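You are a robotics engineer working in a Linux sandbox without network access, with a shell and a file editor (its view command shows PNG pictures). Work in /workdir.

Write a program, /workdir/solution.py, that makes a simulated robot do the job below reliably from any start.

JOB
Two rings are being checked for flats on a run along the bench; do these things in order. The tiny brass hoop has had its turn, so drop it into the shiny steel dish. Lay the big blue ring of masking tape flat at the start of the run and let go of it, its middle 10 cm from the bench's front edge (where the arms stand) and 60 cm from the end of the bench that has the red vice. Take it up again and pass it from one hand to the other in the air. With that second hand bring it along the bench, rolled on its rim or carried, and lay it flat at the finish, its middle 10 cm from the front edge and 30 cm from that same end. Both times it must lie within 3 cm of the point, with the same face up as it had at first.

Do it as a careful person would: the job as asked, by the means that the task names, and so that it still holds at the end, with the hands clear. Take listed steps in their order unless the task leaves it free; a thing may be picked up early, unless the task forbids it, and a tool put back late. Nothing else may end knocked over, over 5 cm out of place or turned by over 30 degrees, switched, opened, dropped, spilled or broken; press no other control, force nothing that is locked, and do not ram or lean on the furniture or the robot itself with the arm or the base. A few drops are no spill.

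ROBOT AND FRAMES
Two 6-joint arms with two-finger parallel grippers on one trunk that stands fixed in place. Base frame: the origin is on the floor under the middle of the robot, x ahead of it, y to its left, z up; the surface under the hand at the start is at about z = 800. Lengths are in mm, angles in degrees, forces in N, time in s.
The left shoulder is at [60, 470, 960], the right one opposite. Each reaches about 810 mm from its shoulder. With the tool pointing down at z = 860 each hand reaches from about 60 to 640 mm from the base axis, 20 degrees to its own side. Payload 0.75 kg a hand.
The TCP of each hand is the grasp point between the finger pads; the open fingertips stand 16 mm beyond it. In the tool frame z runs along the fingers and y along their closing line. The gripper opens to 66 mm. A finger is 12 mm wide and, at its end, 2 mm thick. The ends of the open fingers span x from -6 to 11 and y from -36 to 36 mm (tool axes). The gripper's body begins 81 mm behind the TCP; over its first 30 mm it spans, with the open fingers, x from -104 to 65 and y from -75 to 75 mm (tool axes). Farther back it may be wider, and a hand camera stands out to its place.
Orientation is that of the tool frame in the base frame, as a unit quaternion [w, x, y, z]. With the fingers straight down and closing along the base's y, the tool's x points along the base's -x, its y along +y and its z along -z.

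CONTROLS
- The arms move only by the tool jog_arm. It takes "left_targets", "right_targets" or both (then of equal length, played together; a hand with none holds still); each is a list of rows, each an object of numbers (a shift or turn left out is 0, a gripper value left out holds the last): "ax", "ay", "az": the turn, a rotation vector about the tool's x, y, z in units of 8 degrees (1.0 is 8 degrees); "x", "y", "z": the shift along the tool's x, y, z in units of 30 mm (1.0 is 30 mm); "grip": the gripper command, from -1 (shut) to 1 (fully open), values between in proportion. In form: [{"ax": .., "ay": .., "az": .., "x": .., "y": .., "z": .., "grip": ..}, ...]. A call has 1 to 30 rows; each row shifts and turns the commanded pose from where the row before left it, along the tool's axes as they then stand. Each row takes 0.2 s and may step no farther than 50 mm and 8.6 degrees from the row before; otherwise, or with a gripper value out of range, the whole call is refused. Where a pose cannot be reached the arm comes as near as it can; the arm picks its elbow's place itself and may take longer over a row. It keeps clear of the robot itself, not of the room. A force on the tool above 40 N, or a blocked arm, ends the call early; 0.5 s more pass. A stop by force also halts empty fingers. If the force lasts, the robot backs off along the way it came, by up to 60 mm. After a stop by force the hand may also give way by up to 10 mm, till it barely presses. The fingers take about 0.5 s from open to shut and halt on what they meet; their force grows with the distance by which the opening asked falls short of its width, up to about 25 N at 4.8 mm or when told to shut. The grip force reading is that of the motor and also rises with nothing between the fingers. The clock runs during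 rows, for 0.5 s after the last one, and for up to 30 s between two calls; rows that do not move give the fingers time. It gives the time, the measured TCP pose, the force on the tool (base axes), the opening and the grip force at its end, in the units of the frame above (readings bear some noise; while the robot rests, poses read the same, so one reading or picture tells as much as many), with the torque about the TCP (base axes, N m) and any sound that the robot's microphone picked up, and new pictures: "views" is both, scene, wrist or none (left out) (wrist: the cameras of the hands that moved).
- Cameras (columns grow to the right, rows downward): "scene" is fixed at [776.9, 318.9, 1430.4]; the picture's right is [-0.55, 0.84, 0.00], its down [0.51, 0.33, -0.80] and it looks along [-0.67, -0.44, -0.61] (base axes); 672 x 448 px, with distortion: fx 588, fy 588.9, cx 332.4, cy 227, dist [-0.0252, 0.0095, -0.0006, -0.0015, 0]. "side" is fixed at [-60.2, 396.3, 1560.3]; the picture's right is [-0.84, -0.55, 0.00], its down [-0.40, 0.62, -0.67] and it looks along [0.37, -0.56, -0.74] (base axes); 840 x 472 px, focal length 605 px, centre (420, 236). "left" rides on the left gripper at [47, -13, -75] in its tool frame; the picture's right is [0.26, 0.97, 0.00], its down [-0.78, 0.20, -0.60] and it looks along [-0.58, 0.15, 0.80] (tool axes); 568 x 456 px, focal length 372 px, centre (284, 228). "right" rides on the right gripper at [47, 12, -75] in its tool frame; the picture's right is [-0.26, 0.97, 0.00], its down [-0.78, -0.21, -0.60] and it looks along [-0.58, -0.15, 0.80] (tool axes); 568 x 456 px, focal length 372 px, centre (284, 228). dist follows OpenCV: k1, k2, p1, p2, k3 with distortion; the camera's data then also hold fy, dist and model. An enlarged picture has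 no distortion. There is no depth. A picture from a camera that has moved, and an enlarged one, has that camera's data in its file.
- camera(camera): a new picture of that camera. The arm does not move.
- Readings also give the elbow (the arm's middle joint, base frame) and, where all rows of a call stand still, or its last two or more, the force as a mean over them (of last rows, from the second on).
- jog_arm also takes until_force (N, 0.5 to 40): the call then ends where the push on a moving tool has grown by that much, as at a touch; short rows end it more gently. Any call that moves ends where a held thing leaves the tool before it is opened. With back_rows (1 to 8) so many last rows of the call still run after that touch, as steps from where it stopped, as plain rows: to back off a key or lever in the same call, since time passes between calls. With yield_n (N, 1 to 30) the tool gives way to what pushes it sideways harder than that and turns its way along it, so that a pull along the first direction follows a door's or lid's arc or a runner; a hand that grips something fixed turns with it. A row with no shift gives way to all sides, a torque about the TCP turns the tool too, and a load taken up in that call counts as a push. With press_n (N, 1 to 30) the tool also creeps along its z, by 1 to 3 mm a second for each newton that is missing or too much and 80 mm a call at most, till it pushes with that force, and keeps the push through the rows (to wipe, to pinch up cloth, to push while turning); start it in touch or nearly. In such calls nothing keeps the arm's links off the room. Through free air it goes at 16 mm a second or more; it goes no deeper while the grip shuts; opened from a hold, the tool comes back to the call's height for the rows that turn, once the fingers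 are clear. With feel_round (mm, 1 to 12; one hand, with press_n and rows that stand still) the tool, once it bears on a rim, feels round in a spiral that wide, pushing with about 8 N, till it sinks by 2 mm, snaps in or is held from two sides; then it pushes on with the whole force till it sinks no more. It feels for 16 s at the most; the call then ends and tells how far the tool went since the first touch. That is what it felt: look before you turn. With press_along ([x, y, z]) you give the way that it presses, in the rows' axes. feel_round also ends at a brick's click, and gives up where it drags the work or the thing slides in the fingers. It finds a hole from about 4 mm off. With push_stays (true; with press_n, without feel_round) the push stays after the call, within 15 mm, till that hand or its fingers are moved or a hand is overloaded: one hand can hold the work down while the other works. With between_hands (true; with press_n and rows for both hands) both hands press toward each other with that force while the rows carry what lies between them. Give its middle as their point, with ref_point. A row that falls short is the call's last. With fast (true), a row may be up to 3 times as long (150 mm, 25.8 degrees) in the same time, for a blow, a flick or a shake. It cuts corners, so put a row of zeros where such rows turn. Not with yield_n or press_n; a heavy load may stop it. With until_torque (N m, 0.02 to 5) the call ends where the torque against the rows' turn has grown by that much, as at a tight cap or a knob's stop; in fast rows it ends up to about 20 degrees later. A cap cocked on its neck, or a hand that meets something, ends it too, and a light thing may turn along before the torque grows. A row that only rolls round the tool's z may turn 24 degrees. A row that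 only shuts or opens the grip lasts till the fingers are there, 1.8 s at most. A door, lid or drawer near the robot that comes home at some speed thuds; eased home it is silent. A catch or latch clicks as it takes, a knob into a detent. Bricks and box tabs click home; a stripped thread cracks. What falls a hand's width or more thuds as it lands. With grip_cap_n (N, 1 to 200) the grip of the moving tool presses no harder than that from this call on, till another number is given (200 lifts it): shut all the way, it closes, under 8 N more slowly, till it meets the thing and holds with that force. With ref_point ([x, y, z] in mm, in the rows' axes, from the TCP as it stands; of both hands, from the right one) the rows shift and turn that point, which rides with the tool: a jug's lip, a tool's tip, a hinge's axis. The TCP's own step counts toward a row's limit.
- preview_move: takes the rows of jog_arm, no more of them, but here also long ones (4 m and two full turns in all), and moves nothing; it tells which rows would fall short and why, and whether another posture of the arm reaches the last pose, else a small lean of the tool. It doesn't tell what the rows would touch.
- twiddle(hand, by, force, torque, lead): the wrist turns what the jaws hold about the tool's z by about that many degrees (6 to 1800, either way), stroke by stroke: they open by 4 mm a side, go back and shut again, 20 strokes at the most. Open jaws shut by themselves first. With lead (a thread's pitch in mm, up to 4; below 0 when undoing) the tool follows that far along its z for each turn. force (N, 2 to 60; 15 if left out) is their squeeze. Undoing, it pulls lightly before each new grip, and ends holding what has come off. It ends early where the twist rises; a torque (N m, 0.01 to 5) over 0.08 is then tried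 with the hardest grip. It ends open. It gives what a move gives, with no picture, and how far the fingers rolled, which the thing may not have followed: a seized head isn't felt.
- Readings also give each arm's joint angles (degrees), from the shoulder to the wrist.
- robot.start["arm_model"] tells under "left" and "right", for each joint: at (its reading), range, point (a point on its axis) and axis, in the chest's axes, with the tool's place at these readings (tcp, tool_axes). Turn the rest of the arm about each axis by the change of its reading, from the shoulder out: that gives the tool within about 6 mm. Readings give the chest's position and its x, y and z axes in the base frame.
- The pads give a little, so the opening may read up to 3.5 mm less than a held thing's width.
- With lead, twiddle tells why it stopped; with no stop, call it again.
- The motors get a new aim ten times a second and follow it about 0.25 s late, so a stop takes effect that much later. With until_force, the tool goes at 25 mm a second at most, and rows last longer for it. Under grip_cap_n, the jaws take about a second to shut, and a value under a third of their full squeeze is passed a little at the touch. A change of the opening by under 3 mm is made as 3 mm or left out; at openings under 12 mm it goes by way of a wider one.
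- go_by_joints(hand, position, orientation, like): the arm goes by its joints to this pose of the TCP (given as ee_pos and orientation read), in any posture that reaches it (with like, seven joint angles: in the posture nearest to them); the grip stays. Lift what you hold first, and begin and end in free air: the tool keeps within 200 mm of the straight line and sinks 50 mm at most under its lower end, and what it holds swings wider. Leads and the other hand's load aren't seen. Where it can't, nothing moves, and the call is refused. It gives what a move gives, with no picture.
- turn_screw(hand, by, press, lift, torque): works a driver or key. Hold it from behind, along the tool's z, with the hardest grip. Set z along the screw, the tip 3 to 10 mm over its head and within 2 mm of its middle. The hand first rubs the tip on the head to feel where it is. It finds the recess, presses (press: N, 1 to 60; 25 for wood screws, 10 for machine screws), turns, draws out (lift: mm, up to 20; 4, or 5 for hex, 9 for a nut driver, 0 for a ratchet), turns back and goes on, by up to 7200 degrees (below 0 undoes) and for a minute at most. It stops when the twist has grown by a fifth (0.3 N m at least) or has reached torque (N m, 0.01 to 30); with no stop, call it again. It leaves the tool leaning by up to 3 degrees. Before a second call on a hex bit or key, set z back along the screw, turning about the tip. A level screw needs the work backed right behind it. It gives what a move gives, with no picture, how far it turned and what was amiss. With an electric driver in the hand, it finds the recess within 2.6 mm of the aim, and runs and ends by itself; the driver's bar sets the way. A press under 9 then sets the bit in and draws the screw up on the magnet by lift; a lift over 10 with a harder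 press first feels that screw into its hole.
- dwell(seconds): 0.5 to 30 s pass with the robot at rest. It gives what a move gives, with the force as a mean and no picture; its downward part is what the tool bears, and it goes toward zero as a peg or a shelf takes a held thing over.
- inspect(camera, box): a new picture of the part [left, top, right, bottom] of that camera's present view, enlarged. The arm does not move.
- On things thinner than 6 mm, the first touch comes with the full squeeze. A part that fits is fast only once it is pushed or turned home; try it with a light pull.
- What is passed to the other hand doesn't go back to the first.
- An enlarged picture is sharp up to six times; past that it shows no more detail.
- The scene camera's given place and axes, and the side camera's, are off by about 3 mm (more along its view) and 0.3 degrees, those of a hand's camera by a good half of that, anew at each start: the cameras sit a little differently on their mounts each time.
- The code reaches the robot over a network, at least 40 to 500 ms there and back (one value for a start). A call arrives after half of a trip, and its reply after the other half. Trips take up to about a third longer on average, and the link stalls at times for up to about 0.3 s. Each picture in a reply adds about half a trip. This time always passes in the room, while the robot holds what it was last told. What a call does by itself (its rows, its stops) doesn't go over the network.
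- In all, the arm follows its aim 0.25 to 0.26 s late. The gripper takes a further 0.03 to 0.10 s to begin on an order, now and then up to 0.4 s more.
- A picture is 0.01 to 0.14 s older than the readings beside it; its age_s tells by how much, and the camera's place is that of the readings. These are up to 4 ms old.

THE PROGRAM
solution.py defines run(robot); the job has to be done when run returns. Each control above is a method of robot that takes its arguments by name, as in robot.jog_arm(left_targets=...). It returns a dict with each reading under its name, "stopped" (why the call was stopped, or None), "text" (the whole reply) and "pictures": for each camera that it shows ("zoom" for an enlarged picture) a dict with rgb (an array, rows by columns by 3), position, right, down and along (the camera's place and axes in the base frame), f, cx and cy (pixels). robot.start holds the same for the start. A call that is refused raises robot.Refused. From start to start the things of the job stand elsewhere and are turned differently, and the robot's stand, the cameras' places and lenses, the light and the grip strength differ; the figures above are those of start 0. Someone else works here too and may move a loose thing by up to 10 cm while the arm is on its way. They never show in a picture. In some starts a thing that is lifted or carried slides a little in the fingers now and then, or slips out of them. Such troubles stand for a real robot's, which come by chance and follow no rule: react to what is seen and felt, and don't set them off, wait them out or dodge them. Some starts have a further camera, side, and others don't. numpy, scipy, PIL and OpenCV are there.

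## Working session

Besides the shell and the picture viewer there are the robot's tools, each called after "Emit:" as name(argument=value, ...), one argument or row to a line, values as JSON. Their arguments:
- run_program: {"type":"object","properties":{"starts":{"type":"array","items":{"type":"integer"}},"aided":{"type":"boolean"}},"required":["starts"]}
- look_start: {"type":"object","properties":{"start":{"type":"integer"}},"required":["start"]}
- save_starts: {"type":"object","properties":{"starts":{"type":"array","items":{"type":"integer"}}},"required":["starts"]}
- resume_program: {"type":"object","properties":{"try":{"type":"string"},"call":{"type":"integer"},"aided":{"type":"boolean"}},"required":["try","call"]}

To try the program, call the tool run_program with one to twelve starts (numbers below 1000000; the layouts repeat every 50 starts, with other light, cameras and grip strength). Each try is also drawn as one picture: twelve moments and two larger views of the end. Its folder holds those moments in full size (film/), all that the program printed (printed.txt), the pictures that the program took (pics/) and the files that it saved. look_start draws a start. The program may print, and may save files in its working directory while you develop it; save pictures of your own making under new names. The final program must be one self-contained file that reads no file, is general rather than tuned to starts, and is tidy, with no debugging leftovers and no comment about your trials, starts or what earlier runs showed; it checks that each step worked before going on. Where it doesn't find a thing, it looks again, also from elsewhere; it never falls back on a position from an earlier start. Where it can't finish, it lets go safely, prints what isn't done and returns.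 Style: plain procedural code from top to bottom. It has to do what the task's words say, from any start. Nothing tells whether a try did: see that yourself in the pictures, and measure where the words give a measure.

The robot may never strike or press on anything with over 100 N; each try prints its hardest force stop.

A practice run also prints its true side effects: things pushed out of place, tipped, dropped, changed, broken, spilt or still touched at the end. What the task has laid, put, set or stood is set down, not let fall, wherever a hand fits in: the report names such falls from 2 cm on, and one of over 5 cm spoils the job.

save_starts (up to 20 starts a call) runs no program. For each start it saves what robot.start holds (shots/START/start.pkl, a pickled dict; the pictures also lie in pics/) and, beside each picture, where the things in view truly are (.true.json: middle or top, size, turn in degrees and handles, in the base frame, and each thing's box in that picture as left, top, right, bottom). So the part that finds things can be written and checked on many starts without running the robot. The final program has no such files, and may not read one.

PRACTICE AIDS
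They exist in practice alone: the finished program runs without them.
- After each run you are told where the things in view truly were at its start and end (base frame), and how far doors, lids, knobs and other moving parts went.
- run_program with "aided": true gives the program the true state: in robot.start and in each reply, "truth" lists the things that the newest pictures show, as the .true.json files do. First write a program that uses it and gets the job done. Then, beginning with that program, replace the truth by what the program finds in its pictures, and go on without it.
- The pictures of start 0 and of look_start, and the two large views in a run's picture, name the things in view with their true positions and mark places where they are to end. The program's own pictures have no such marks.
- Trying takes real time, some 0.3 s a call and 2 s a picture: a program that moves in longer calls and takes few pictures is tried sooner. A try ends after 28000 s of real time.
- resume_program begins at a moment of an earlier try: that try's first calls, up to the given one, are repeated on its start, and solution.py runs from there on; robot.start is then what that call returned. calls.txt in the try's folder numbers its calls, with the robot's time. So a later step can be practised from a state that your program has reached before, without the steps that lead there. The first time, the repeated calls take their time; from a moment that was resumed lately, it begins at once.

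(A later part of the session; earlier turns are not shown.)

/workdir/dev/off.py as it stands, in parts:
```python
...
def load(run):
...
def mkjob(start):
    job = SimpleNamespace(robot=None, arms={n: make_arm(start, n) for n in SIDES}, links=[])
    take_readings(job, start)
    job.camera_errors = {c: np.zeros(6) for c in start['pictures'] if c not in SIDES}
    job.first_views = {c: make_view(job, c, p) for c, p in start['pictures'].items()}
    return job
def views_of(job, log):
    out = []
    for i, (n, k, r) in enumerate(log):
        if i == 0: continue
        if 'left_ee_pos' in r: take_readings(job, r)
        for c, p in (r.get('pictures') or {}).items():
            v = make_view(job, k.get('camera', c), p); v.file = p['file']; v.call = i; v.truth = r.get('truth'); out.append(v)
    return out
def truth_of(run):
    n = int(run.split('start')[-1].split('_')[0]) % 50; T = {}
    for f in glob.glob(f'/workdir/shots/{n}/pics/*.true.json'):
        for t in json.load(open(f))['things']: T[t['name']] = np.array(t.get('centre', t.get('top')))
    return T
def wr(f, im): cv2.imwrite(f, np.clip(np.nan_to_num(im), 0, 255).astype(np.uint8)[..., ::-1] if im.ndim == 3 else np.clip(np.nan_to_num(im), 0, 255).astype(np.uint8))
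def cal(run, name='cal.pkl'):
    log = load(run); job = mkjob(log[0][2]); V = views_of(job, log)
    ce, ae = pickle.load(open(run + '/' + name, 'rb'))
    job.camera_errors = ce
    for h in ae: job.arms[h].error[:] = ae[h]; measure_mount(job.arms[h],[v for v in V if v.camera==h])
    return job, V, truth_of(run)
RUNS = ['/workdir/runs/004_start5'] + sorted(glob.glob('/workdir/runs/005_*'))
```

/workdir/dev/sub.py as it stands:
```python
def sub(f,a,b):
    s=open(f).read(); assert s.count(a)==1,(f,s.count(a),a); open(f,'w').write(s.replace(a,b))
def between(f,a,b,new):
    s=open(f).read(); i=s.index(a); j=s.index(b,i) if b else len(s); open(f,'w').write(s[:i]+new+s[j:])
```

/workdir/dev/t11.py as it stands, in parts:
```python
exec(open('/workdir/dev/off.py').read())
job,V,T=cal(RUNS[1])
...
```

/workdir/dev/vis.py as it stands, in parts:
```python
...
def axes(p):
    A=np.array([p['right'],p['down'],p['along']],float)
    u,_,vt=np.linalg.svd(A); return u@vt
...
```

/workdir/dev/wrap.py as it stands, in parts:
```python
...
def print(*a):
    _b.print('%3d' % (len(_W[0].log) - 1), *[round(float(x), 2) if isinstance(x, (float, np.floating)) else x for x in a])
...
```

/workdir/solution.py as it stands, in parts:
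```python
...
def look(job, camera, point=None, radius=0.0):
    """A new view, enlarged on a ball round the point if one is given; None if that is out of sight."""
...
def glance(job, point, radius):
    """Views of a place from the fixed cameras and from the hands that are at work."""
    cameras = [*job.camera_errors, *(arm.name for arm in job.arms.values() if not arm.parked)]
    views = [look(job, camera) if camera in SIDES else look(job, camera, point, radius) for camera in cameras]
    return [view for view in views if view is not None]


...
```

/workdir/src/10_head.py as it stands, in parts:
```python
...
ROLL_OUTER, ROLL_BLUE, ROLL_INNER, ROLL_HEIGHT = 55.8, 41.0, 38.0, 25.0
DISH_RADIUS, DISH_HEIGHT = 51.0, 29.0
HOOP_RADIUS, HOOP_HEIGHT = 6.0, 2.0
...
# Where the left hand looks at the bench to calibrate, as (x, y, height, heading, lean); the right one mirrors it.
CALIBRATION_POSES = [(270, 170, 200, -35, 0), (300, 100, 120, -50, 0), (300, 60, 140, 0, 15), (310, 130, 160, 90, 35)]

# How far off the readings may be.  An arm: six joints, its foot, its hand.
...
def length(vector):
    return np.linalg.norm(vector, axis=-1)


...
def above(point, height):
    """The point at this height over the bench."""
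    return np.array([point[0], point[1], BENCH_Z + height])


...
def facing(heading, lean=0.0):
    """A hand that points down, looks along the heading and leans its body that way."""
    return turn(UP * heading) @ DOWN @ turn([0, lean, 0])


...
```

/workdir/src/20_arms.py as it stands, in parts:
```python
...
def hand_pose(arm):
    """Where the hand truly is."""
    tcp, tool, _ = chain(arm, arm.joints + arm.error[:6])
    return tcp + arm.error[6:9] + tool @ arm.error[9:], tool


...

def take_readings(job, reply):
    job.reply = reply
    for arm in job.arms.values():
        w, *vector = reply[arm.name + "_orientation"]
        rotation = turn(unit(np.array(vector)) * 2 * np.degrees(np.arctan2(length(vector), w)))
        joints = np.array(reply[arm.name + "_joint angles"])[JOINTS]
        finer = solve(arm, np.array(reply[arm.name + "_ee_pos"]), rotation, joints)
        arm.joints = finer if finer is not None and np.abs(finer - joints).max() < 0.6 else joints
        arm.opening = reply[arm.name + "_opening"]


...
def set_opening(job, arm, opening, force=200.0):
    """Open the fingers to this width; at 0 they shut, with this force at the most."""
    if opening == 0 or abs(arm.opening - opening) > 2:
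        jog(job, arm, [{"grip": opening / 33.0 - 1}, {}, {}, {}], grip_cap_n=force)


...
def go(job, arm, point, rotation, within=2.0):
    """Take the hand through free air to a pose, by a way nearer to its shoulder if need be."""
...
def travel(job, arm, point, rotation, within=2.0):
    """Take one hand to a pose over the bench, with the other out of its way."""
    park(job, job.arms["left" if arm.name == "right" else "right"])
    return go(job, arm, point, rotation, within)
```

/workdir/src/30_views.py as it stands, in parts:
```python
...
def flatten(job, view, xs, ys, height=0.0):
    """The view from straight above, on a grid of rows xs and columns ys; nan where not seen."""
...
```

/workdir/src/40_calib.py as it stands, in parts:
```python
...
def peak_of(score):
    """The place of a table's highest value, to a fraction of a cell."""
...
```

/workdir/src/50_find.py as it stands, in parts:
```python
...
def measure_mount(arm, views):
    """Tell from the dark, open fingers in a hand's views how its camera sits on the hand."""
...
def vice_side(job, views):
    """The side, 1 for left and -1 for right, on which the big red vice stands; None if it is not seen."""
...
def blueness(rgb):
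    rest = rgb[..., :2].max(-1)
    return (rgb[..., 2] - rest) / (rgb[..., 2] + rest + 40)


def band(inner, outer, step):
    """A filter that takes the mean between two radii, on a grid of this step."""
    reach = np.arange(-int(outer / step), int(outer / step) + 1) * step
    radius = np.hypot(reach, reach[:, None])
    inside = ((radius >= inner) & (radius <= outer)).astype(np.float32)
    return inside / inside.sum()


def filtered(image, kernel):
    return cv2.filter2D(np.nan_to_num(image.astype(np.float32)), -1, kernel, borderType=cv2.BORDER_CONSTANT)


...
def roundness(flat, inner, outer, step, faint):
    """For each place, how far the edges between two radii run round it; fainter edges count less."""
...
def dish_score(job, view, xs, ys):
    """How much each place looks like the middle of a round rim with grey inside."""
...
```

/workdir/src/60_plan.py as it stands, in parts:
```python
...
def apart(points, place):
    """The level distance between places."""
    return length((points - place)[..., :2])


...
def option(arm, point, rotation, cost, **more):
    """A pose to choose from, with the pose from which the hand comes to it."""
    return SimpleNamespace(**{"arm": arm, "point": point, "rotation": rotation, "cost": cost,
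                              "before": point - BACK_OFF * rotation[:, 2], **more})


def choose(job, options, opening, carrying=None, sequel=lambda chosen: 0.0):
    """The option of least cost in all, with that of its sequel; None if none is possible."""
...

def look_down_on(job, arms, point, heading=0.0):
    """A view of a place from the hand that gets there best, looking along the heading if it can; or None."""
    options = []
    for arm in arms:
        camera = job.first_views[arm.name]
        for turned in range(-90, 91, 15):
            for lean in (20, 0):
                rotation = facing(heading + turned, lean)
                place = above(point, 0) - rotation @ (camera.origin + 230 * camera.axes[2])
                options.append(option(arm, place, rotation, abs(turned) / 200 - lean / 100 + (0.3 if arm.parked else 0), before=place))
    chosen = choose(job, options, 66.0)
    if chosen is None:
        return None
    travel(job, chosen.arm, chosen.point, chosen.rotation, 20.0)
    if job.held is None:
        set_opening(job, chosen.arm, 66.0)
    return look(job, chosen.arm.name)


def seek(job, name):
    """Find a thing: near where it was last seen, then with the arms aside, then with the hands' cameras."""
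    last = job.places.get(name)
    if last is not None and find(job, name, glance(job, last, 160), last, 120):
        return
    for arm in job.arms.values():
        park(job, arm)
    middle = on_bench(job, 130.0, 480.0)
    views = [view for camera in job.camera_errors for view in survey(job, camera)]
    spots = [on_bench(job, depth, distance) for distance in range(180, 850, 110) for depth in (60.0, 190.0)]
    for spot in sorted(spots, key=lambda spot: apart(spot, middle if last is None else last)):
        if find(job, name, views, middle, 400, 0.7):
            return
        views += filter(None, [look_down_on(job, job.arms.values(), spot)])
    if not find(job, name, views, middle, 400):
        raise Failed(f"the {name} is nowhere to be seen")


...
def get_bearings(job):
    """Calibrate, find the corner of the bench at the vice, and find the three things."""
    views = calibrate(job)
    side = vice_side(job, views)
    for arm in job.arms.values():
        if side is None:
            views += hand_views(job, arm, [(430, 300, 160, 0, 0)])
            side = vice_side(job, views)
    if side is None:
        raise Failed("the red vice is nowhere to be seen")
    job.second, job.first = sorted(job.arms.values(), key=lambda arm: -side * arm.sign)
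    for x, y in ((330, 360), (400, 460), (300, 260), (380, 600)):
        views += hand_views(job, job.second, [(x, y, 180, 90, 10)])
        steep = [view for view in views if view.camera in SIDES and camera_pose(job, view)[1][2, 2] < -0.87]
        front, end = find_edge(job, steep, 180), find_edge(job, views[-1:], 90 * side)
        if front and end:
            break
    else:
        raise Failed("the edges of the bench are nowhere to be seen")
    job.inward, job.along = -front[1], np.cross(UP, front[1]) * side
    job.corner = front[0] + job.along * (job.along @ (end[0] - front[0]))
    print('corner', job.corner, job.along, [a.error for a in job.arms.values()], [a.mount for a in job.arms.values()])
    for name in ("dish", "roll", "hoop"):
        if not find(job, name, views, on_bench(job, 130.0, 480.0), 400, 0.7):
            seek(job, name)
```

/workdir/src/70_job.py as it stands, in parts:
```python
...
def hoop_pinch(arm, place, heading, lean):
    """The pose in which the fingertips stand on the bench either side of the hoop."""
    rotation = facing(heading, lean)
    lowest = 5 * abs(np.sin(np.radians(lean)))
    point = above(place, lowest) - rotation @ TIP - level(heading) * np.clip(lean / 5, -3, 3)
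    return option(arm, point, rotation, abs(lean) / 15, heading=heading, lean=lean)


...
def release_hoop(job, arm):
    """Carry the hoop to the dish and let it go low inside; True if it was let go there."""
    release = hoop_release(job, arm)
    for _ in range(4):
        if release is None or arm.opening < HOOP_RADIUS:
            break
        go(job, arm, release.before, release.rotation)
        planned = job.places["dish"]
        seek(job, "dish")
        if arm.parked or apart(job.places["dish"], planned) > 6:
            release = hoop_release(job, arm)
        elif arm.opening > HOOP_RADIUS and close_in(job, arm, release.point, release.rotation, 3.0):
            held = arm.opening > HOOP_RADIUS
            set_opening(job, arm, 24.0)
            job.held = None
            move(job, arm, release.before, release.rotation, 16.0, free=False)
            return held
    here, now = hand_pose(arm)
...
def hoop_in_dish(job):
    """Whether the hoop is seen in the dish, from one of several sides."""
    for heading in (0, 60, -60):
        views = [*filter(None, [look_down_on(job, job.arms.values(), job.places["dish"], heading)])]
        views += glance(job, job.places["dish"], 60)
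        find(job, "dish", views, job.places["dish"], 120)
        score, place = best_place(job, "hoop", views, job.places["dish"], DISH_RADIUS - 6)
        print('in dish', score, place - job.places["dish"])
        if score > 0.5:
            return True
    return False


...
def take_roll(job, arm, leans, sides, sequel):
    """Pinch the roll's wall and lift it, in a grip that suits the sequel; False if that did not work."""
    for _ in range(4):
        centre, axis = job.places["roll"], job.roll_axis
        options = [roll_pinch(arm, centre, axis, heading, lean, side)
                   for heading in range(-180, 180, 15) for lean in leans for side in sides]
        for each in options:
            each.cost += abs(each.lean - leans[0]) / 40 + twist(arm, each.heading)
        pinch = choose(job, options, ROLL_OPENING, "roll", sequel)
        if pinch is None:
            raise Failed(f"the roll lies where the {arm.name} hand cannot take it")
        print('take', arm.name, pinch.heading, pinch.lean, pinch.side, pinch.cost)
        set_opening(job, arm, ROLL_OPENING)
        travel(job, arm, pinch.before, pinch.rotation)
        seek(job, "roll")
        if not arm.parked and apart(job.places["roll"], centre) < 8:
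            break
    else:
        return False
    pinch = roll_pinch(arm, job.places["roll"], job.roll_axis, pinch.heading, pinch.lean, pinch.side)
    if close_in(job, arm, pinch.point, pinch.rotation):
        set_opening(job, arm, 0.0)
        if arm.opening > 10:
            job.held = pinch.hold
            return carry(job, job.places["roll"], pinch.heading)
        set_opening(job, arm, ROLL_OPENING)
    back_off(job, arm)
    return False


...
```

```bash
cd /workdir && head -40 runs/006_start0/printed.txt | cut -c1-330; ls runs/006_start0/pics | grep png | sed -n 1,70p | tr '\n' ' '
```

```text
 30 vice 8496.0 18342
 35 corner [190.  450.2 800. ] [-0. -1.  0.] [array([ 1.1, -0. ,  0.4, -3.6,  1.5,  0.9,  5. , -1.9,  1.3,  0.3, -0.1,  0.2]), array([ 0.7, -0.1, -0.1, -1. ,  1.1, -1.8,  3.2,  0.7, -2.2, -0.2,  0.2, -0.1])] [array([-1.2, -1. ,  1.3]), array([-0.8, -0.3, -0.4])]
 35 find dish 2.37 [384.  -30.9 800. ]
 35 find roll 3.43 [ 378.2 -209.7  800. ]
 35 find hoop 2.07 [292.7  83.  800. ]
 35 pinch right 45 -12 1.73
 45 find hoop 0.62 [290.9  81.8 800. ]
 48 find hoop 0.0 [272.9  63.8 800. ]
 52 find hoop 0.97 [281.4 139.1 800. ]
 52 pinch left 0 0 1.75
 58 find hoop 0.66 [281.6 139.2 800. ]
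 63 find hoop 0.63 [281.5 139.4 800. ]
 64 touch [-0.2  0.7 -0.1]
 65 opening 12.2
 74 find dish 0.16 [387.4 -30.9 800. ]
 86 find dish 0.17 [ 387.5 -206.6  800. ]
 88 find dish 0.26 [388.  -30.4 800. ]
 90 find dish 0.3 [387.4 -30.8 800. ]
 92 find dish 0.45 [384.5 -30.2 800. ]
 94 find dish 0.46 [384.5 -30.2 800. ]
 96 find dish 0.46 [384.6 -30.  800. ]
100 find dish 0.46 [384.6 -30.  800. ]
103 find dish 0.46 [384.6 -30.  800. ]
106 find dish 0.46 [384.6 -30.  800. ]
109 find dish 0.46 [384.6 -30.  800. ]
111 find dish 0.46 [384.6 -30.  800. ]
114 find dish 0.46 [384.6 -30.  800. ]
116 find dish 0.46 [384.6 -30.  800. ]
119 find dish 0.46 [384.6 -30.  800. ]
121 find dish 0.46 [384.6 -30.  800. ]
131 find dish 0.16 [387.4 -30.8 800. ]
144 find dish 0.17 [ 387.5 -206.7  800. ]
147 find dish 0.26 [388.  -30.5 800. ]
149 find dish 0.28 [387.7 -30.5 800. ]
151 find dish 0.36 [384.3 -28.8 800. ]
153 find dish 0.37 [384.3 -28.8 800. ]
155 find dish 0.37 [384.4 -29.  800. ]
159 find dish 0.37 [384.4 -29.  800. ]
162 find dish 0.37 [384.4 -29.  800. ]
165 find dish 0.37 [384.4 -29.  800. ]
000_left.png 000_right.png 000_scene.png 000_side.png 004_zoom.png 005_zoom.png 006_zoom.png 008_zoom.png 009_zoom.png 010_zoom.png 011_zoom.png 012_zoom.png 013_zoom.png 014_zoom.png 017_zoom.png 019_zoom.png 022_zoom.png 025_zoom.png 031_zoom.png 033_zoom.png 036_zoom.png 039_zoom.png 046_zoom.png 060_zoom.png 063_zoom.png 066_zoom.png 067_zoom.png 068_zoom.png 076_zoom.png 082_zoom.png 092_zoom.png 093_zoom.png 094_zoom.png 098_zoom.png 099_zoom.png 100_zoom.png 101_zoom.png 102_zoom.png 103_zoom.png 104_zoom.png 105_zoom.png 106_zoom.png 107_zoom.png 110_zoom.png 112_zoom.png 114_zoom.png 117_zoom.png 120_zoom.png 125_zoom.png 129_zoom.png 133_zoom.png 136_zoom.png 139_zoom.png 142_zoom.png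 145_zoom.png 148_zoom.png 151_zoom.png 159_zoom.png 160_zoom.png 161_zoom.png 162_zoom.png 166_zoom.png 167_zoom.png 168_zoom.png 169_zoom.png 170_zoom.png 171_zoom.png 172_zoom.png 173_zoom.png 174_zoom.png 
```

```bash
cd /workdir && cat > dev/show.py <<'EOF'
"""show.py run cols width call call ... : pictures taken at these calls"""
import sys
exec(open('/workdir/dev/off.py').read())
run='/workdir/runs/'+sys.argv[1]; cols,w=int(sys.argv[2]),int(sys.argv[3]); log=load(run); ims=[]
calls=[]
for a in sys.argv[4:]:
    calls+=list(range(int(a.split('-')[0]),int(a.split('-')[-1])+1))
for i in calls:
    n,k,r=log[i]
    for c,p in (r.get('pictures') or {}).items():
        im=p['rgb']; s=min(w/im.shape[1],w*.8/im.shape[0]); im=cv2.resize(im,None,fx=s,fy=s,interpolation=cv2.INTER_AREA)
        t=np.zeros((int(w*.8)+1,w+1,3),np.uint8); t[:im.shape[0],:im.shape[1]]=im
        cv2.putText(t,'%d %s'%(i,k.get('camera',c)),(4,16),0,.5,(0,255,0),1); ims.append(t)
ims+=[ims[0]*0]*(-len(ims)%cols)
wr('/workdir/v/a.png',np.vstack([np.hstack(ims[i:i+cols]) for i in range(0,len(ims),cols)]))
EOF
python dev/show.py 006_start0 4 340 45 48 50-52 58 63 72-74 310-312 && echo ok
```

```text
ok
```

View /workdir/v/a.png

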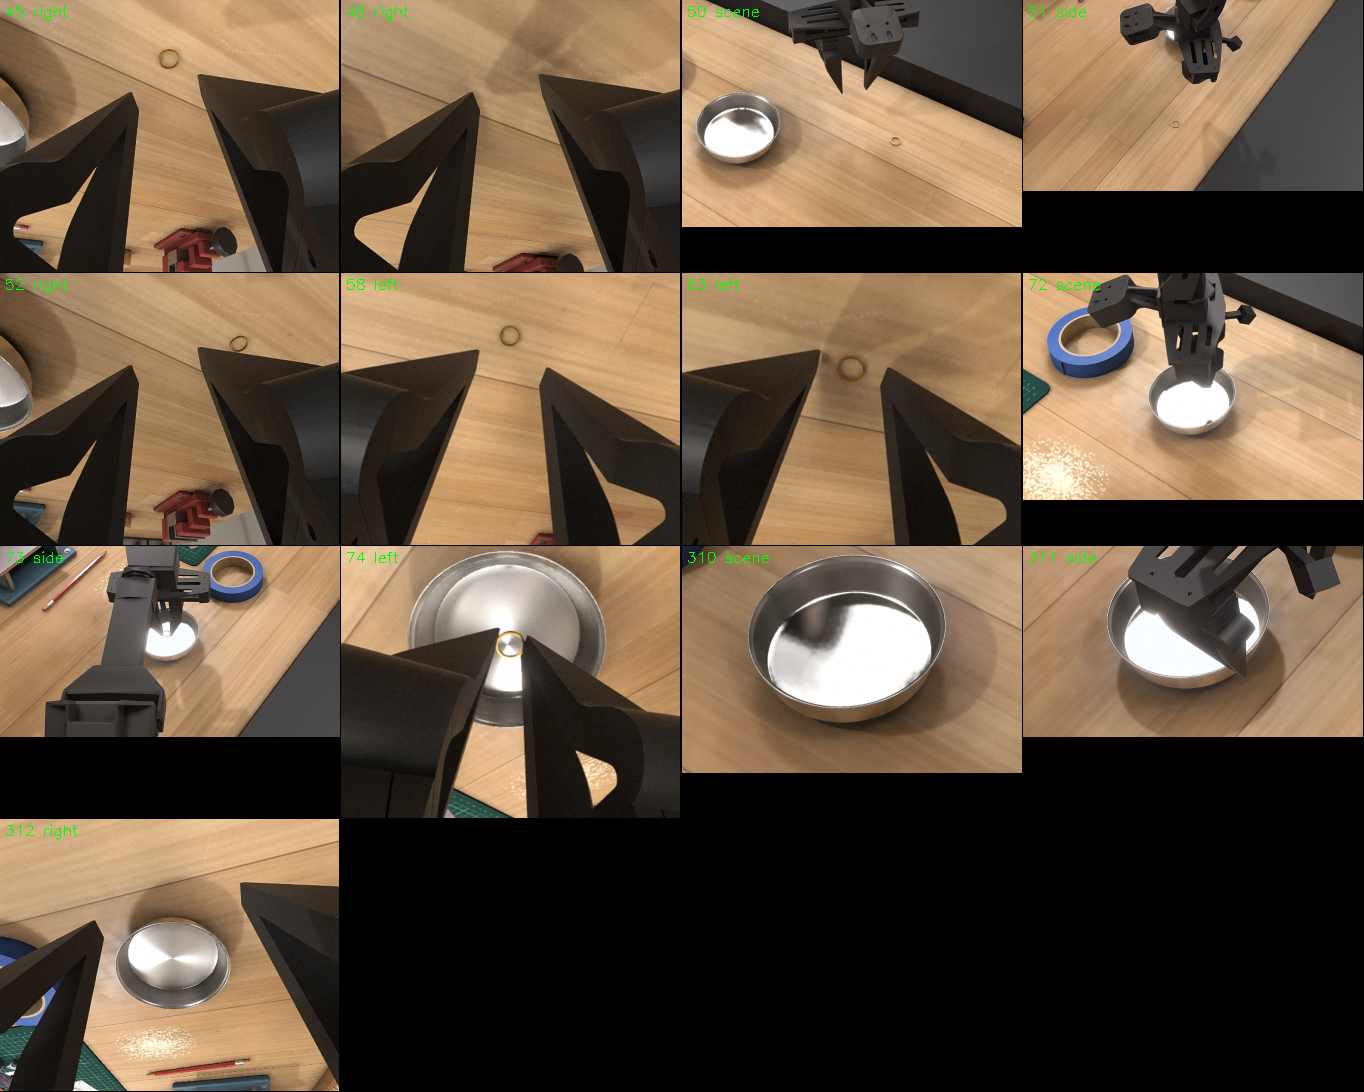

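```bash
cd /workdir && cat >> dev/wrap.py <<'EOF'
_calibrate = calibrate
def calibrate(job):
    out = _calibrate(job)
    _pickle.dump((job.camera_errors, {h: a.error for h, a in job.arms.items()}, {h: a.mount for h, a in job.arms.items()}), open('cal.pkl', 'wb'))
    return out
EOF
python - <<'EOF'
exec(open('/workdir/dev/sub.py').read())
between('/workdir/dev/off.py','def cal(','RUNS','''def cal(run, name='cal.pkl'):
    log = load(run); job = mkjob(log[0][2]); V = views_of(job, log); job.log = log
    ce, ae, *mo = pickle.load(open(run + '/' + name, 'rb'))
    job.camera_errors = {c: ce[c] for c in ce}
    for h in ae:
        job.arms[h].error[:] = ae[h]
        if mo: job.arms[h].mount = mo[0][h]
        else: measure_mount(job.arms[h], [v for v in V if v.camera == h][:4])
    return job, V, truth_of(run)
''')
EOF
cp runs/005_start0/cal.pkl runs/006_start0/
cat > dev/t12.py <<'EOF'
exec(open('/workdir/dev/off.py').read())
job,V,T=cal('/workdir/runs/006_start0')
ims=[]
def tile(job,v,c):
    xs,ys=(np.arange(c[k]-70,c[k]+70,.5) for k in (0,1))
    f=np.nan_to_num(flatten(job,v,xs,ys,29)).copy()
    for a in range(0,360,10): cv2.circle(f,(int(140+102*np.cos(np.radians(a))),int(140+102*np.sin(np.radians(a)))),1,(255,0,0),-1)
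    return f
for v in V:
    if v.call in (50,72,74,310,312): ims.append(tile(job,v,[387,-30]))
rows=[np.hstack(ims)]
for run in (RUNS[8],RUNS[3],RUNS[6]):
    job,V,T=cal(run); c=T['steel parts dish']; ims=[]
    for v in V:
        f=tile(job,v,c)
        if (f.sum(-1)>150).mean()>.8: ims.append(f)
    rows.append(np.hstack((ims+[f*0]*5)[:5]))
wr('v/a.png',np.vstack(rows))
EOF
python dev/t12.py && echo ok
```

```text
ok
```

View /workdir/v/a.png

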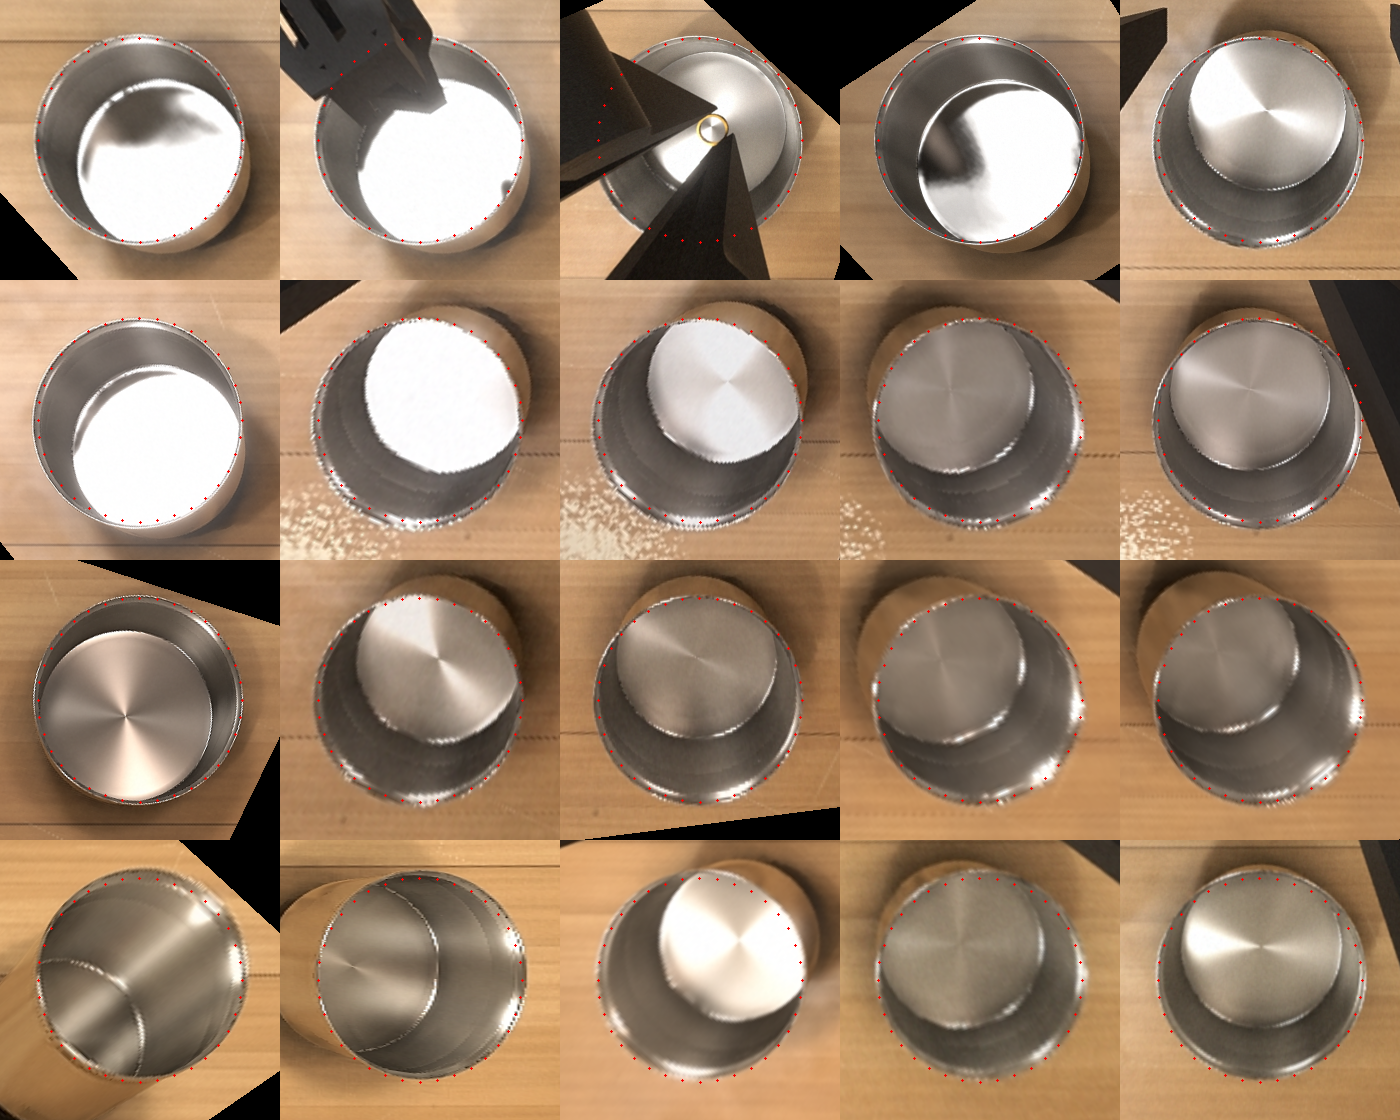

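```bash
cd /workdir && python - <<'EOF'
exec(open('/workdir/dev/sub.py').read())
between('src/50_find.py','    grey = (flat.min(-1)','def hoop_score','''    lit = (flat[..., 0] > 60) & (blueness(flat) < 0.08)
    warmth = lit * (flat[..., 0] - flat[..., 2]) / (flat[..., 0] + flat[..., 2] + 20)
    inside, outside = (filtered(warmth, ring) / np.maximum(filtered(lit, ring), 0.3)
                       for ring in (band(0, DISH_RADIUS - 3, step), band(DISH_RADIUS + 3, DISH_RADIUS + 12, step)))
    steel = np.clip((outside - inside) / 0.09, 0, 1) * np.clip(filtered(lit, band(0, DISH_RADIUS - 3, step)) / 0.5, 0, 1)
    return np.maximum(roundness(flat, DISH_RADIUS - 1, DISH_RADIUS + 2, step, 0.05) - 0.2, 0) * steel


''')
between('src/50_find.py','    more_on_left = 9','def blueness','''    solid = cv2.morphologyEx(red.astype(np.uint8), cv2.MORPH_OPEN, np.ones((7, 7)))
    more_on_left = 9 * (solid * np.sign(ys)).sum()
    print('vice', more_on_left, 9 * solid.sum())
    return np.sign(more_on_left) if abs(more_on_left) > 1500 else None


''')
EOF
cat > dev/t5.py <<'EOF'
exec(open('/workdir/dev/off.py').read())
cv2.setNumThreads(1)
for run in (RUNS+['/workdir/runs/006_start0'])[int(sys.argv[1])::2]:
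    job,V,T=cal(run); t=time.time()
    mid=np.array([400,0,800])
    if '006' in run: V=[v for v in V if 49<v.call<125 or v.call>308]
    else: vice_side(job,V); vice_side(job,[v for v in V if v.camera!='side'])
    xs,ys=np.arange(165,700,1.5),np.arange(-450,450,1.5); d=np.hypot(xs[:,None]-T['steel parts dish'][0],ys-T['steel parts dish'][1]); out=[]; tot=0
    for v in V:
        s=dish_score(job,v,xs,ys); tot=tot+s
        if s.max()>.1: out.append('%s%.2f/%.2f'%(v.camera[:2],s[d<7].max(),s[d>20].max()))
    r,c=peak_of(tot)
    print(run[-8:],'dish',np.array([xs[0]+1.5*r,ys[0]+1.5*c])-T['steel parts dish'][:2],'%.2f/%.2f'%(tot.max(),tot[d>20].max()),*out)
EOF
python dev/t5.py 0 > v/t1a.txt & python dev/t5.py 1 > v/t1b.txt; wait; cat v/t1a.txt v/t1b.txt | grep dish;  cat v/t1a.txt v/t1b.txt | grep vice | tr '\n' ' '
```

```text
4_start5 dish [-0.3  2. ] 4.22/0.64 sc0.00/0.19 sc0.56/0.08 si0.74/0.37 le0.62/0.38 le0.43/0.17 le0.74/0.30 ri0.48/0.19 ri0.33/0.15 ri0.58/0.21
start108 dish [-0.8 -2.7] 1.82/0.38 sc0.60/0.38 si0.61/0.22 le0.17/0.00 le0.13/0.11 le0.29/0.09 ri0.17/0.05
_start14 dish [-0.2  0.6] 3.71/0.39 sc0.66/0.34 si0.71/0.09 le0.38/0.18 le0.56/0.21 ri0.61/0.23 ri0.67/0.26 ri0.30/0.15
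_start18 dish [-3.4  1.2] 4.16/0.64 sc0.28/0.00 sc0.59/0.09 si0.70/0.18 le0.23/0.13 le0.62/0.34 ri0.54/0.20 ri0.67/0.33 ri0.13/0.05 ri0.62/0.16
_start52 dish [ 1.7 -1. ] 4.26/0.81 sc0.77/0.38 si0.34/0.07 si0.15/0.13 le0.68/0.32 le0.50/0.18 le0.68/0.36 ri0.52/0.26 ri0.64/0.24 ri0.53/0.25
_start59 dish [2.2 0.8] 3.42/0.49 sc0.68/0.34 si0.34/0.15 si0.22/0.04 le0.61/0.29 le0.22/0.22 le0.52/0.16 ri0.47/0.20 ri0.45/0.18 ri0.30/0.13
5_start7 dish [-1.1  0.9] 3.07/0.58 sc0.47/0.26 si0.49/0.24 le0.63/0.34 le0.51/0.19 ri0.52/0.19 ri0.51/0.16
5_start0 dish [-1.5  1. ] 3.75/0.63 sc0.78/0.36 si0.70/0.28 le0.25/0.10 le0.56/0.34 ri0.59/0.19 ri0.57/0.14 ri0.16/0.02 ri0.59/0.20
start112 dish [-0.  -0.7] 3.36/0.44 sc0.14/0.06 sc0.43/0.23 si0.00/0.11 si0.53/0.39 le0.62/0.31 le0.55/0.19 le0.32/0.11 ri0.52/0.21 ri0.58/0.19
_start17 dish [2.2 2. ] 2.92/0.35 sc0.41/0.06 sc0.06/0.06 si0.78/0.35 le0.37/0.16 ri0.24/0.11 ri0.55/0.06 ri0.29/0.08 ri0.53/0.11
5_start3 dish [-0.7  2.5] 3.21/0.41 sc0.61/0.21 si0.00/0.13 si0.71/0.35 le0.59/0.31 le0.17/0.14 le0.25/0.08 ri0.52/0.16 ri0.62/0.16
_start56 dish [-1.  3.] 3.73/0.48 sc0.70/0.25 si0.59/0.05 si0.00/0.11 le0.38/0.20 le0.25/0.17 le0.62/0.27 ri0.54/0.17 ri0.47/0.14 ri0.56/0.20
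_start69 dish [2.4 2.6] 2.85/0.27 sc0.72/0.17 si0.51/0.22 si0.00/0.13 le0.34/0.16 ri0.47/0.11 ri0.64/0.14 ri0.26/0.00 ri0.56/0.11
6_start0 dish [-0.9  0.9] 16.70/3.00 sc0.66/0.33 sc0.64/0.29 si0.39/0.15 sc0.79/0.36 si0.73/0.30 ri0.39/0.11 ri0.26/0.07 ri0.15/0.15 ri0.00/0.12 ri0.00/0.11 ri0.63/0.26 sc0.52/0.29 si0.33/0.16 ri0.63/0.24 ri0.57/0.21 sc0.58/0.32 si0.56/0.38 ri0.56/0.20 ri0.63/0.33 sc0.54/0.25 si0.51/0.35 ri0.63/0.33 sc0.58/0.27 si0.66/0.30 ri0.64/0.33 ri0.59/0.16 sc0.68/0.37 si0.67/0.21 ri0.60/0.16 ri0.61/0.14 sc0.53/0.19 si0.55/0.26 sc0.79/0.36 si0.73/0.30 ri0.15/0.03 ri0.23/0.10 ri0.00/0.11
vice 4131.0 7371 vice 4131.0 7371 vice -630.0 1512 vice -1071.0 1071 vice 5211.0 5211 vice 5211.0 5211 vice 13203.0 14949 vice 8676.0 10422 vice 6327.0 8343 vice 3105.0 5121 vice 9720.0 9720 vice 2817.0 2817 vice 7893.0 9414 vice 5985.0 7506 vice 2970.0 4608 vice 1080.0 2718 vice 3555.0 5751 vice 2295.0 4491 vice 3159.0 4761 vice 3159.0 4761 vice 1800.0 1800 vice 1800.0 1800 vice 4860.0 6498 vice 4176.0 5562 vice 8109.0 13365 vice 8109.0 9531 
```

```bash
cd /workdir && python - <<'EOF'
exec(open('/workdir/dev/sub.py').read())
sub('src/10_head.py','''CALIBRATION_POSES = [(270, 170, 200, -35, 0), (300, 100, 120, -50, 0), (300, 60, 140, 0, 15), (310, 130, 160, 90, 35)]''',
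'''CALIBRATION_POSES = [(270, 170, 200, -35, 0), (300, 100, 120, -50, 0), (300, 60, 140, 0, 15),
                     (310, 130, 160, 90, 35), (420, 300, 160, 0, 0)]''')
sub('src/10_head.py','DISH_RADIUS, DISH_HEIGHT = 51.0, 29.0','DISH_RADIUS, DISH_HEIGHT = 51.5, 29.0')
sub('src/50_find.py','> 1500 else','> 2500 else')
sub('src/50_find.py','DISH_RADIUS - 1, DISH_RADIUS + 2, step','DISH_RADIUS - 1.5, DISH_RADIUS + 1.5, step')
sub('src/60_plan.py','[(430, 300, 160, 0, 0)]','[(480, 420, 180, 0, 0), (460, 200, 180, 20, 0)]')
sub('src/20_arms.py','def take_readings','''def is_at(arm, point):
    return length(hand_pose(arm)[0] - point) < 10


def take_readings''')
sub('src/70_job.py','''        go(job, arm, release.before, release.rotation)
        planned''','''        travel(job, arm, release.before, release.rotation)
        planned''')
sub('src/70_job.py','if arm.parked or apart(job.places["dish"], planned) > 6:','if not is_at(arm, release.before) or apart(job.places["dish"], planned) > 6:')
sub('src/70_job.py','if not arm.parked and apart(job.places["roll"], centre) < 8:','if is_at(arm, pinch.before) and apart(job.places["roll"], centre) < 8:')
sub('src/70_job.py','abs(lean) / 15, heading','abs(lean) / 8, heading')
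sub('src/70_job.py','''        views = [*filter(None, [look_down_on(job, job.arms.values(), job.places["dish"], heading)])]
        views += glance(job, job.places["dish"], 60)
''','''        look_down_on(job, job.places["dish"], heading)
        views = glance(job, job.places["dish"], 60)
''')
between('src/60_plan.py','def look_down_on','def seek','''def look_down_on(job, point, heading=0.0):
    """Aim the camera of an empty hand at a place, along the heading if it can; gives that hand, or None."""
    options = []
    for arm in job.arms.values():
        camera = job.first_views[arm.name]
        for turned in range(-90, 91, 15):
            for lean in (20, 0):
                rotation = facing(heading + turned, lean)
                place = above(point, 0) - rotation @ (camera.origin + 230 * camera.axes[2])
                options.append(option(arm, place, rotation, abs(turned) / 200 - lean / 100 + 0.3 * arm.parked, before=place))
    chosen = choose(job, [each for each in options if not (job.held and job.held.arm is each.arm)], 66.0)
    if chosen is None:
        return None
    travel(job, chosen.arm, chosen.point, chosen.rotation, 20.0)
    set_opening(job, chosen.arm, 66.0)
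    return chosen.arm


''')
sub('src/60_plan.py','''        views += filter(None, [look_down_on(job, job.arms.values(), spot)])
''','''        arm = look_down_on(job, spot)
        if arm:
            views.append(look(job, arm.name))
''')
EOF
cat src/*.py dev/wrap.py > solution.py && python -c "import solution"
```

```text
(no output)
```

Emit:
run_program(
  starts=[0],
  aided=true,
)

```text
start 0: the program ran to its end; ended at 323 s after 182 calls; force stops 0; side effects: none; picture: runs/007_start0/film.png
truly, at the start (base frame, mm): mast hoop middle [294.0, 81.0, 801.0], turned -140.0 degrees; parts dish top [388.0, -31.0, 810.0], turned 2.0 degrees; masking tape middle [380.0, -211.0, 812.0], turned 95.0 degrees; bench front strip top [320.0, -500.0, 800.0], turned -90.0 degrees; steel parts dish middle [388.0, -31.0, 815.0], turned 2.0 degrees; marker cap middle [555.0, -274.0, 807.0], turned 156.0 degrees; pin vice middle [521.0, -359.0, 810.0], turned -22.0 degrees; glue tube cap middle [536.0, -329.0, 810.0], turned -141.0 degrees; steel rule middle [561.0, -280.0, 803.0], turned 151.0 degrees; glue tube middle [548.0, -344.0, 807.0], turned -141.0 degrees; vice knob middle [496.0, 290.0, 830.0], turned to 0.0 degrees (shut 0.0, open 2160.0); flat marker middle [607.0, -297.0, 807.0], turned 156.0 degrees; lime strip middle [606.0, -318.0, 804.0], turned 151.0 degrees; vice jaw middle [563.0, 290.0, 844.0], slid to 0.0 (shut 0.0, open 18.0); paper scrap middle [595.0, -352.0, 804.0], its own corners [[570.0, -340.0, 803.0], [574.0, -387.0, 803.0], [634.0, -362.0, 804.0], [614.0, -331.0, 806.0]], 100% lying open; black bottle cap middle [589.0, -375.0, 807.0], turned -90.0 degrees
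truly, at the end (base frame, mm): mast hoop middle [381.0, -19.0, 811.0], turned 163.0 degrees; parts dish top [387.0, -31.0, 810.0], turned 2.0 degrees; masking tape middle [290.0, 146.0, 812.0], turned 57.0 degrees; bench front strip top [320.0, -500.0, 800.0], turned -90.0 degrees; vice knob middle [496.0, 290.0, 830.0], turned to 0.0 degrees (shut 0.0, open 2160.0); pin vice middle [521.0, -359.0, 810.0], turned -22.0 degrees; walnut batten middle [541.0, -513.0, 804.0], turned -129.0 degrees; glue tube cap middle [536.0, -329.0, 810.0], turned -141.0 degrees; glue tube middle [548.0, -344.0, 807.0], turned -141.0 degrees; vice jaw middle [563.0, 290.0, 844.0], slid to 0.0 (shut 0.0, open 18.0); fighting top middle [580.0, -453.0, 805.0], turned -86.0 degrees; nail file middle [582.0, -401.0, 805.0], turned -12.0 degrees; black bottle cap middle [589.0, -375.0, 807.0], turned -90.0 degrees; marker cap middle [555.0, -274.0, 807.0], turned 156.0 degrees; paper scrap middle [595.0, -352.0, 804.0], its own corners [[570.0, -340.0, 803.0], [574.0, -387.0, 803.0], [634.0, -362.0, 804.0], [614.0, -331.0, 806.0]], 100% lying open; steel rule middle [561.0, -280.0, 803.0], turned 151.0 degrees
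truly, parts that move: vice knob turns from 0 (shut) to 2160 (open) degrees: 0 at the start, 0 to 0 on the way, 0 at the end; vice jaw slides from 0 (shut) to 18 (open) mm: 0 at the start, 0 to 0 on the way, 0 at the end
 33 vice 5076.0 6714
 37 corner [191.3 448.7 800. ] [-0. -1.  0.] [array([ 1.2, -0.1,  0.5, -3.5,  1.4,  1. ,  6.9, -1.8,  0.2,  0.2, -0.1,  0.1]), array([ 0.3,  0.1, -0.3, -1.1,  1.2, -2.2,  1.3,  0.6, -0.8, -0.3, -0.4,  0.1])] [array([-1. , -1. ,  0.8]), array([-0.8, -0.2, -0. ])]
 37 find dish 3.77 [387.1 -30.7 800. ]
 37 find roll 3.41 [ 379.  -210.9  800. ]
 37 find hoop 2.09 [293.2  82.1 800. ]
 37 pinch left 0 0 1.76
 40 find hoop 0.65 [292.7  81.6 800. ]
 44 find hoop 0.64 [292.3  81.7 800. ]
 45 touch [-0.2  0.6 -0.4]
 46 opening 12.2
 55 find dish 1.09 [387.  -30.6 800. ]
 63 find dish 1.07 [387.  -30.6 800. ]
 76 find dish 1.3 [386.8 -30.3 800. ]
 76 in dish 0.48 [0.4 9.8 0. ]
 82 find dish 1.74 [386.6 -30.6 800. ]
 82 in dish 0.57 [-12.1   6.7   0. ]
 82 take right 60 0 1 0.0
 89 find roll 2.1 [ 379.2 -210.7  800. ]
 94 find roll 2.16 [ 379.2 -210.6  800. ]
 94 take right 60 0 1 0.0
100 find roll 2.12 [ 379.3 -210.6  800. ]
107 held 17.0 (array([ 2.6, -0.3, -0.7]), array([ 0.4, -0.1, -0. ]))
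107 lay [ 289.5 -151.6  800. ] 60.17 0.0
111 held 17.0 (array([-0.1, -0.1, -0.5]), array([-0.1, -0.2, -0. ]))
114 find dish 1.47 [387.9 -30.2 800. ]
119 held 17.0 (array([ 0.2,  0.1, -0.1]), array([-0.2,  0.3,  0. ]))
120 down [ 1.3 -1.   0.2]
125 find roll 2.03 [ 290.7 -151.5  800. ]
125 lies 1.38 [0. 0. 1.]
125 take right -75 35.0 -1 0.5
130 find roll 2.46 [ 290.7 -151.8  800. ]
136 held 18.0 (array([-2.3,  1.6, -2.1]), array([1. , 0.1, 0.7]))
136 meet [ 289.5 -151.6  800. ] 90 0.26
141 held 18.0 (array([-0.3, -0.2, -0.2]), array([-0.,  0., -0.]))
148 held 18.0 (array([ 0.2,  0.1, -0.1]), array([-0.1, -0.1, -0.1]))
153 held 18.0 (array([ 0.1, -0.1,  0.1]), array([0. , 0.1, 0. ]))
155 taker 18.7 18.0
162 held 18.4 (array([-2.8,  1.2, -1.1]), array([-0.5,  0.1, -0.3]))
162 lay [290.4 148.4 800. ] 59.58 0.21
168 held 18.4 (array([ 0.1, -0.4, -0.6]), array([ 0.2, -0.1,  0.2]))
171 find dish 1.53 [386.7 -30.6 800. ]
175 held 18.4 (array([0.1, 0. , 0.1]), array([-0.1,  0.2, -0.1]))
176 down [-0.6 -2.2  0.5]
181 find roll 1.52 [289.7 146.4 800. ]
181 lies 1.68 [0. 0. 1.]
cpu 35 s
```

View /workdir/runs/007_start0/film.png

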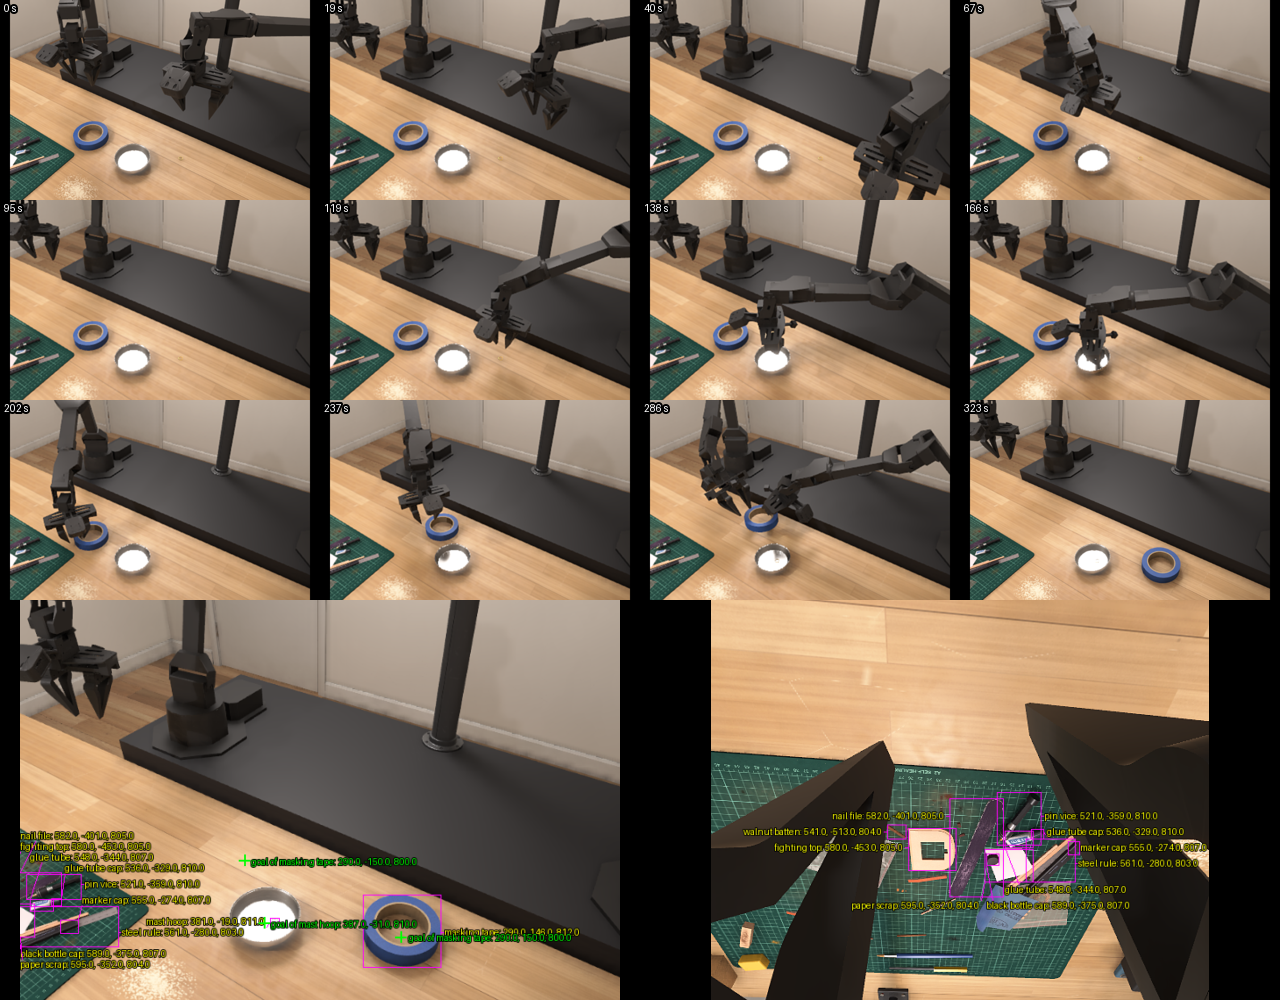

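```bash
cd /workdir
python dev/show.py 007_start0 4 340 74-76 80-82 146-148 151-153 160-162 175 && cp v/a.png v/b.png
```

```text
(no output)
```

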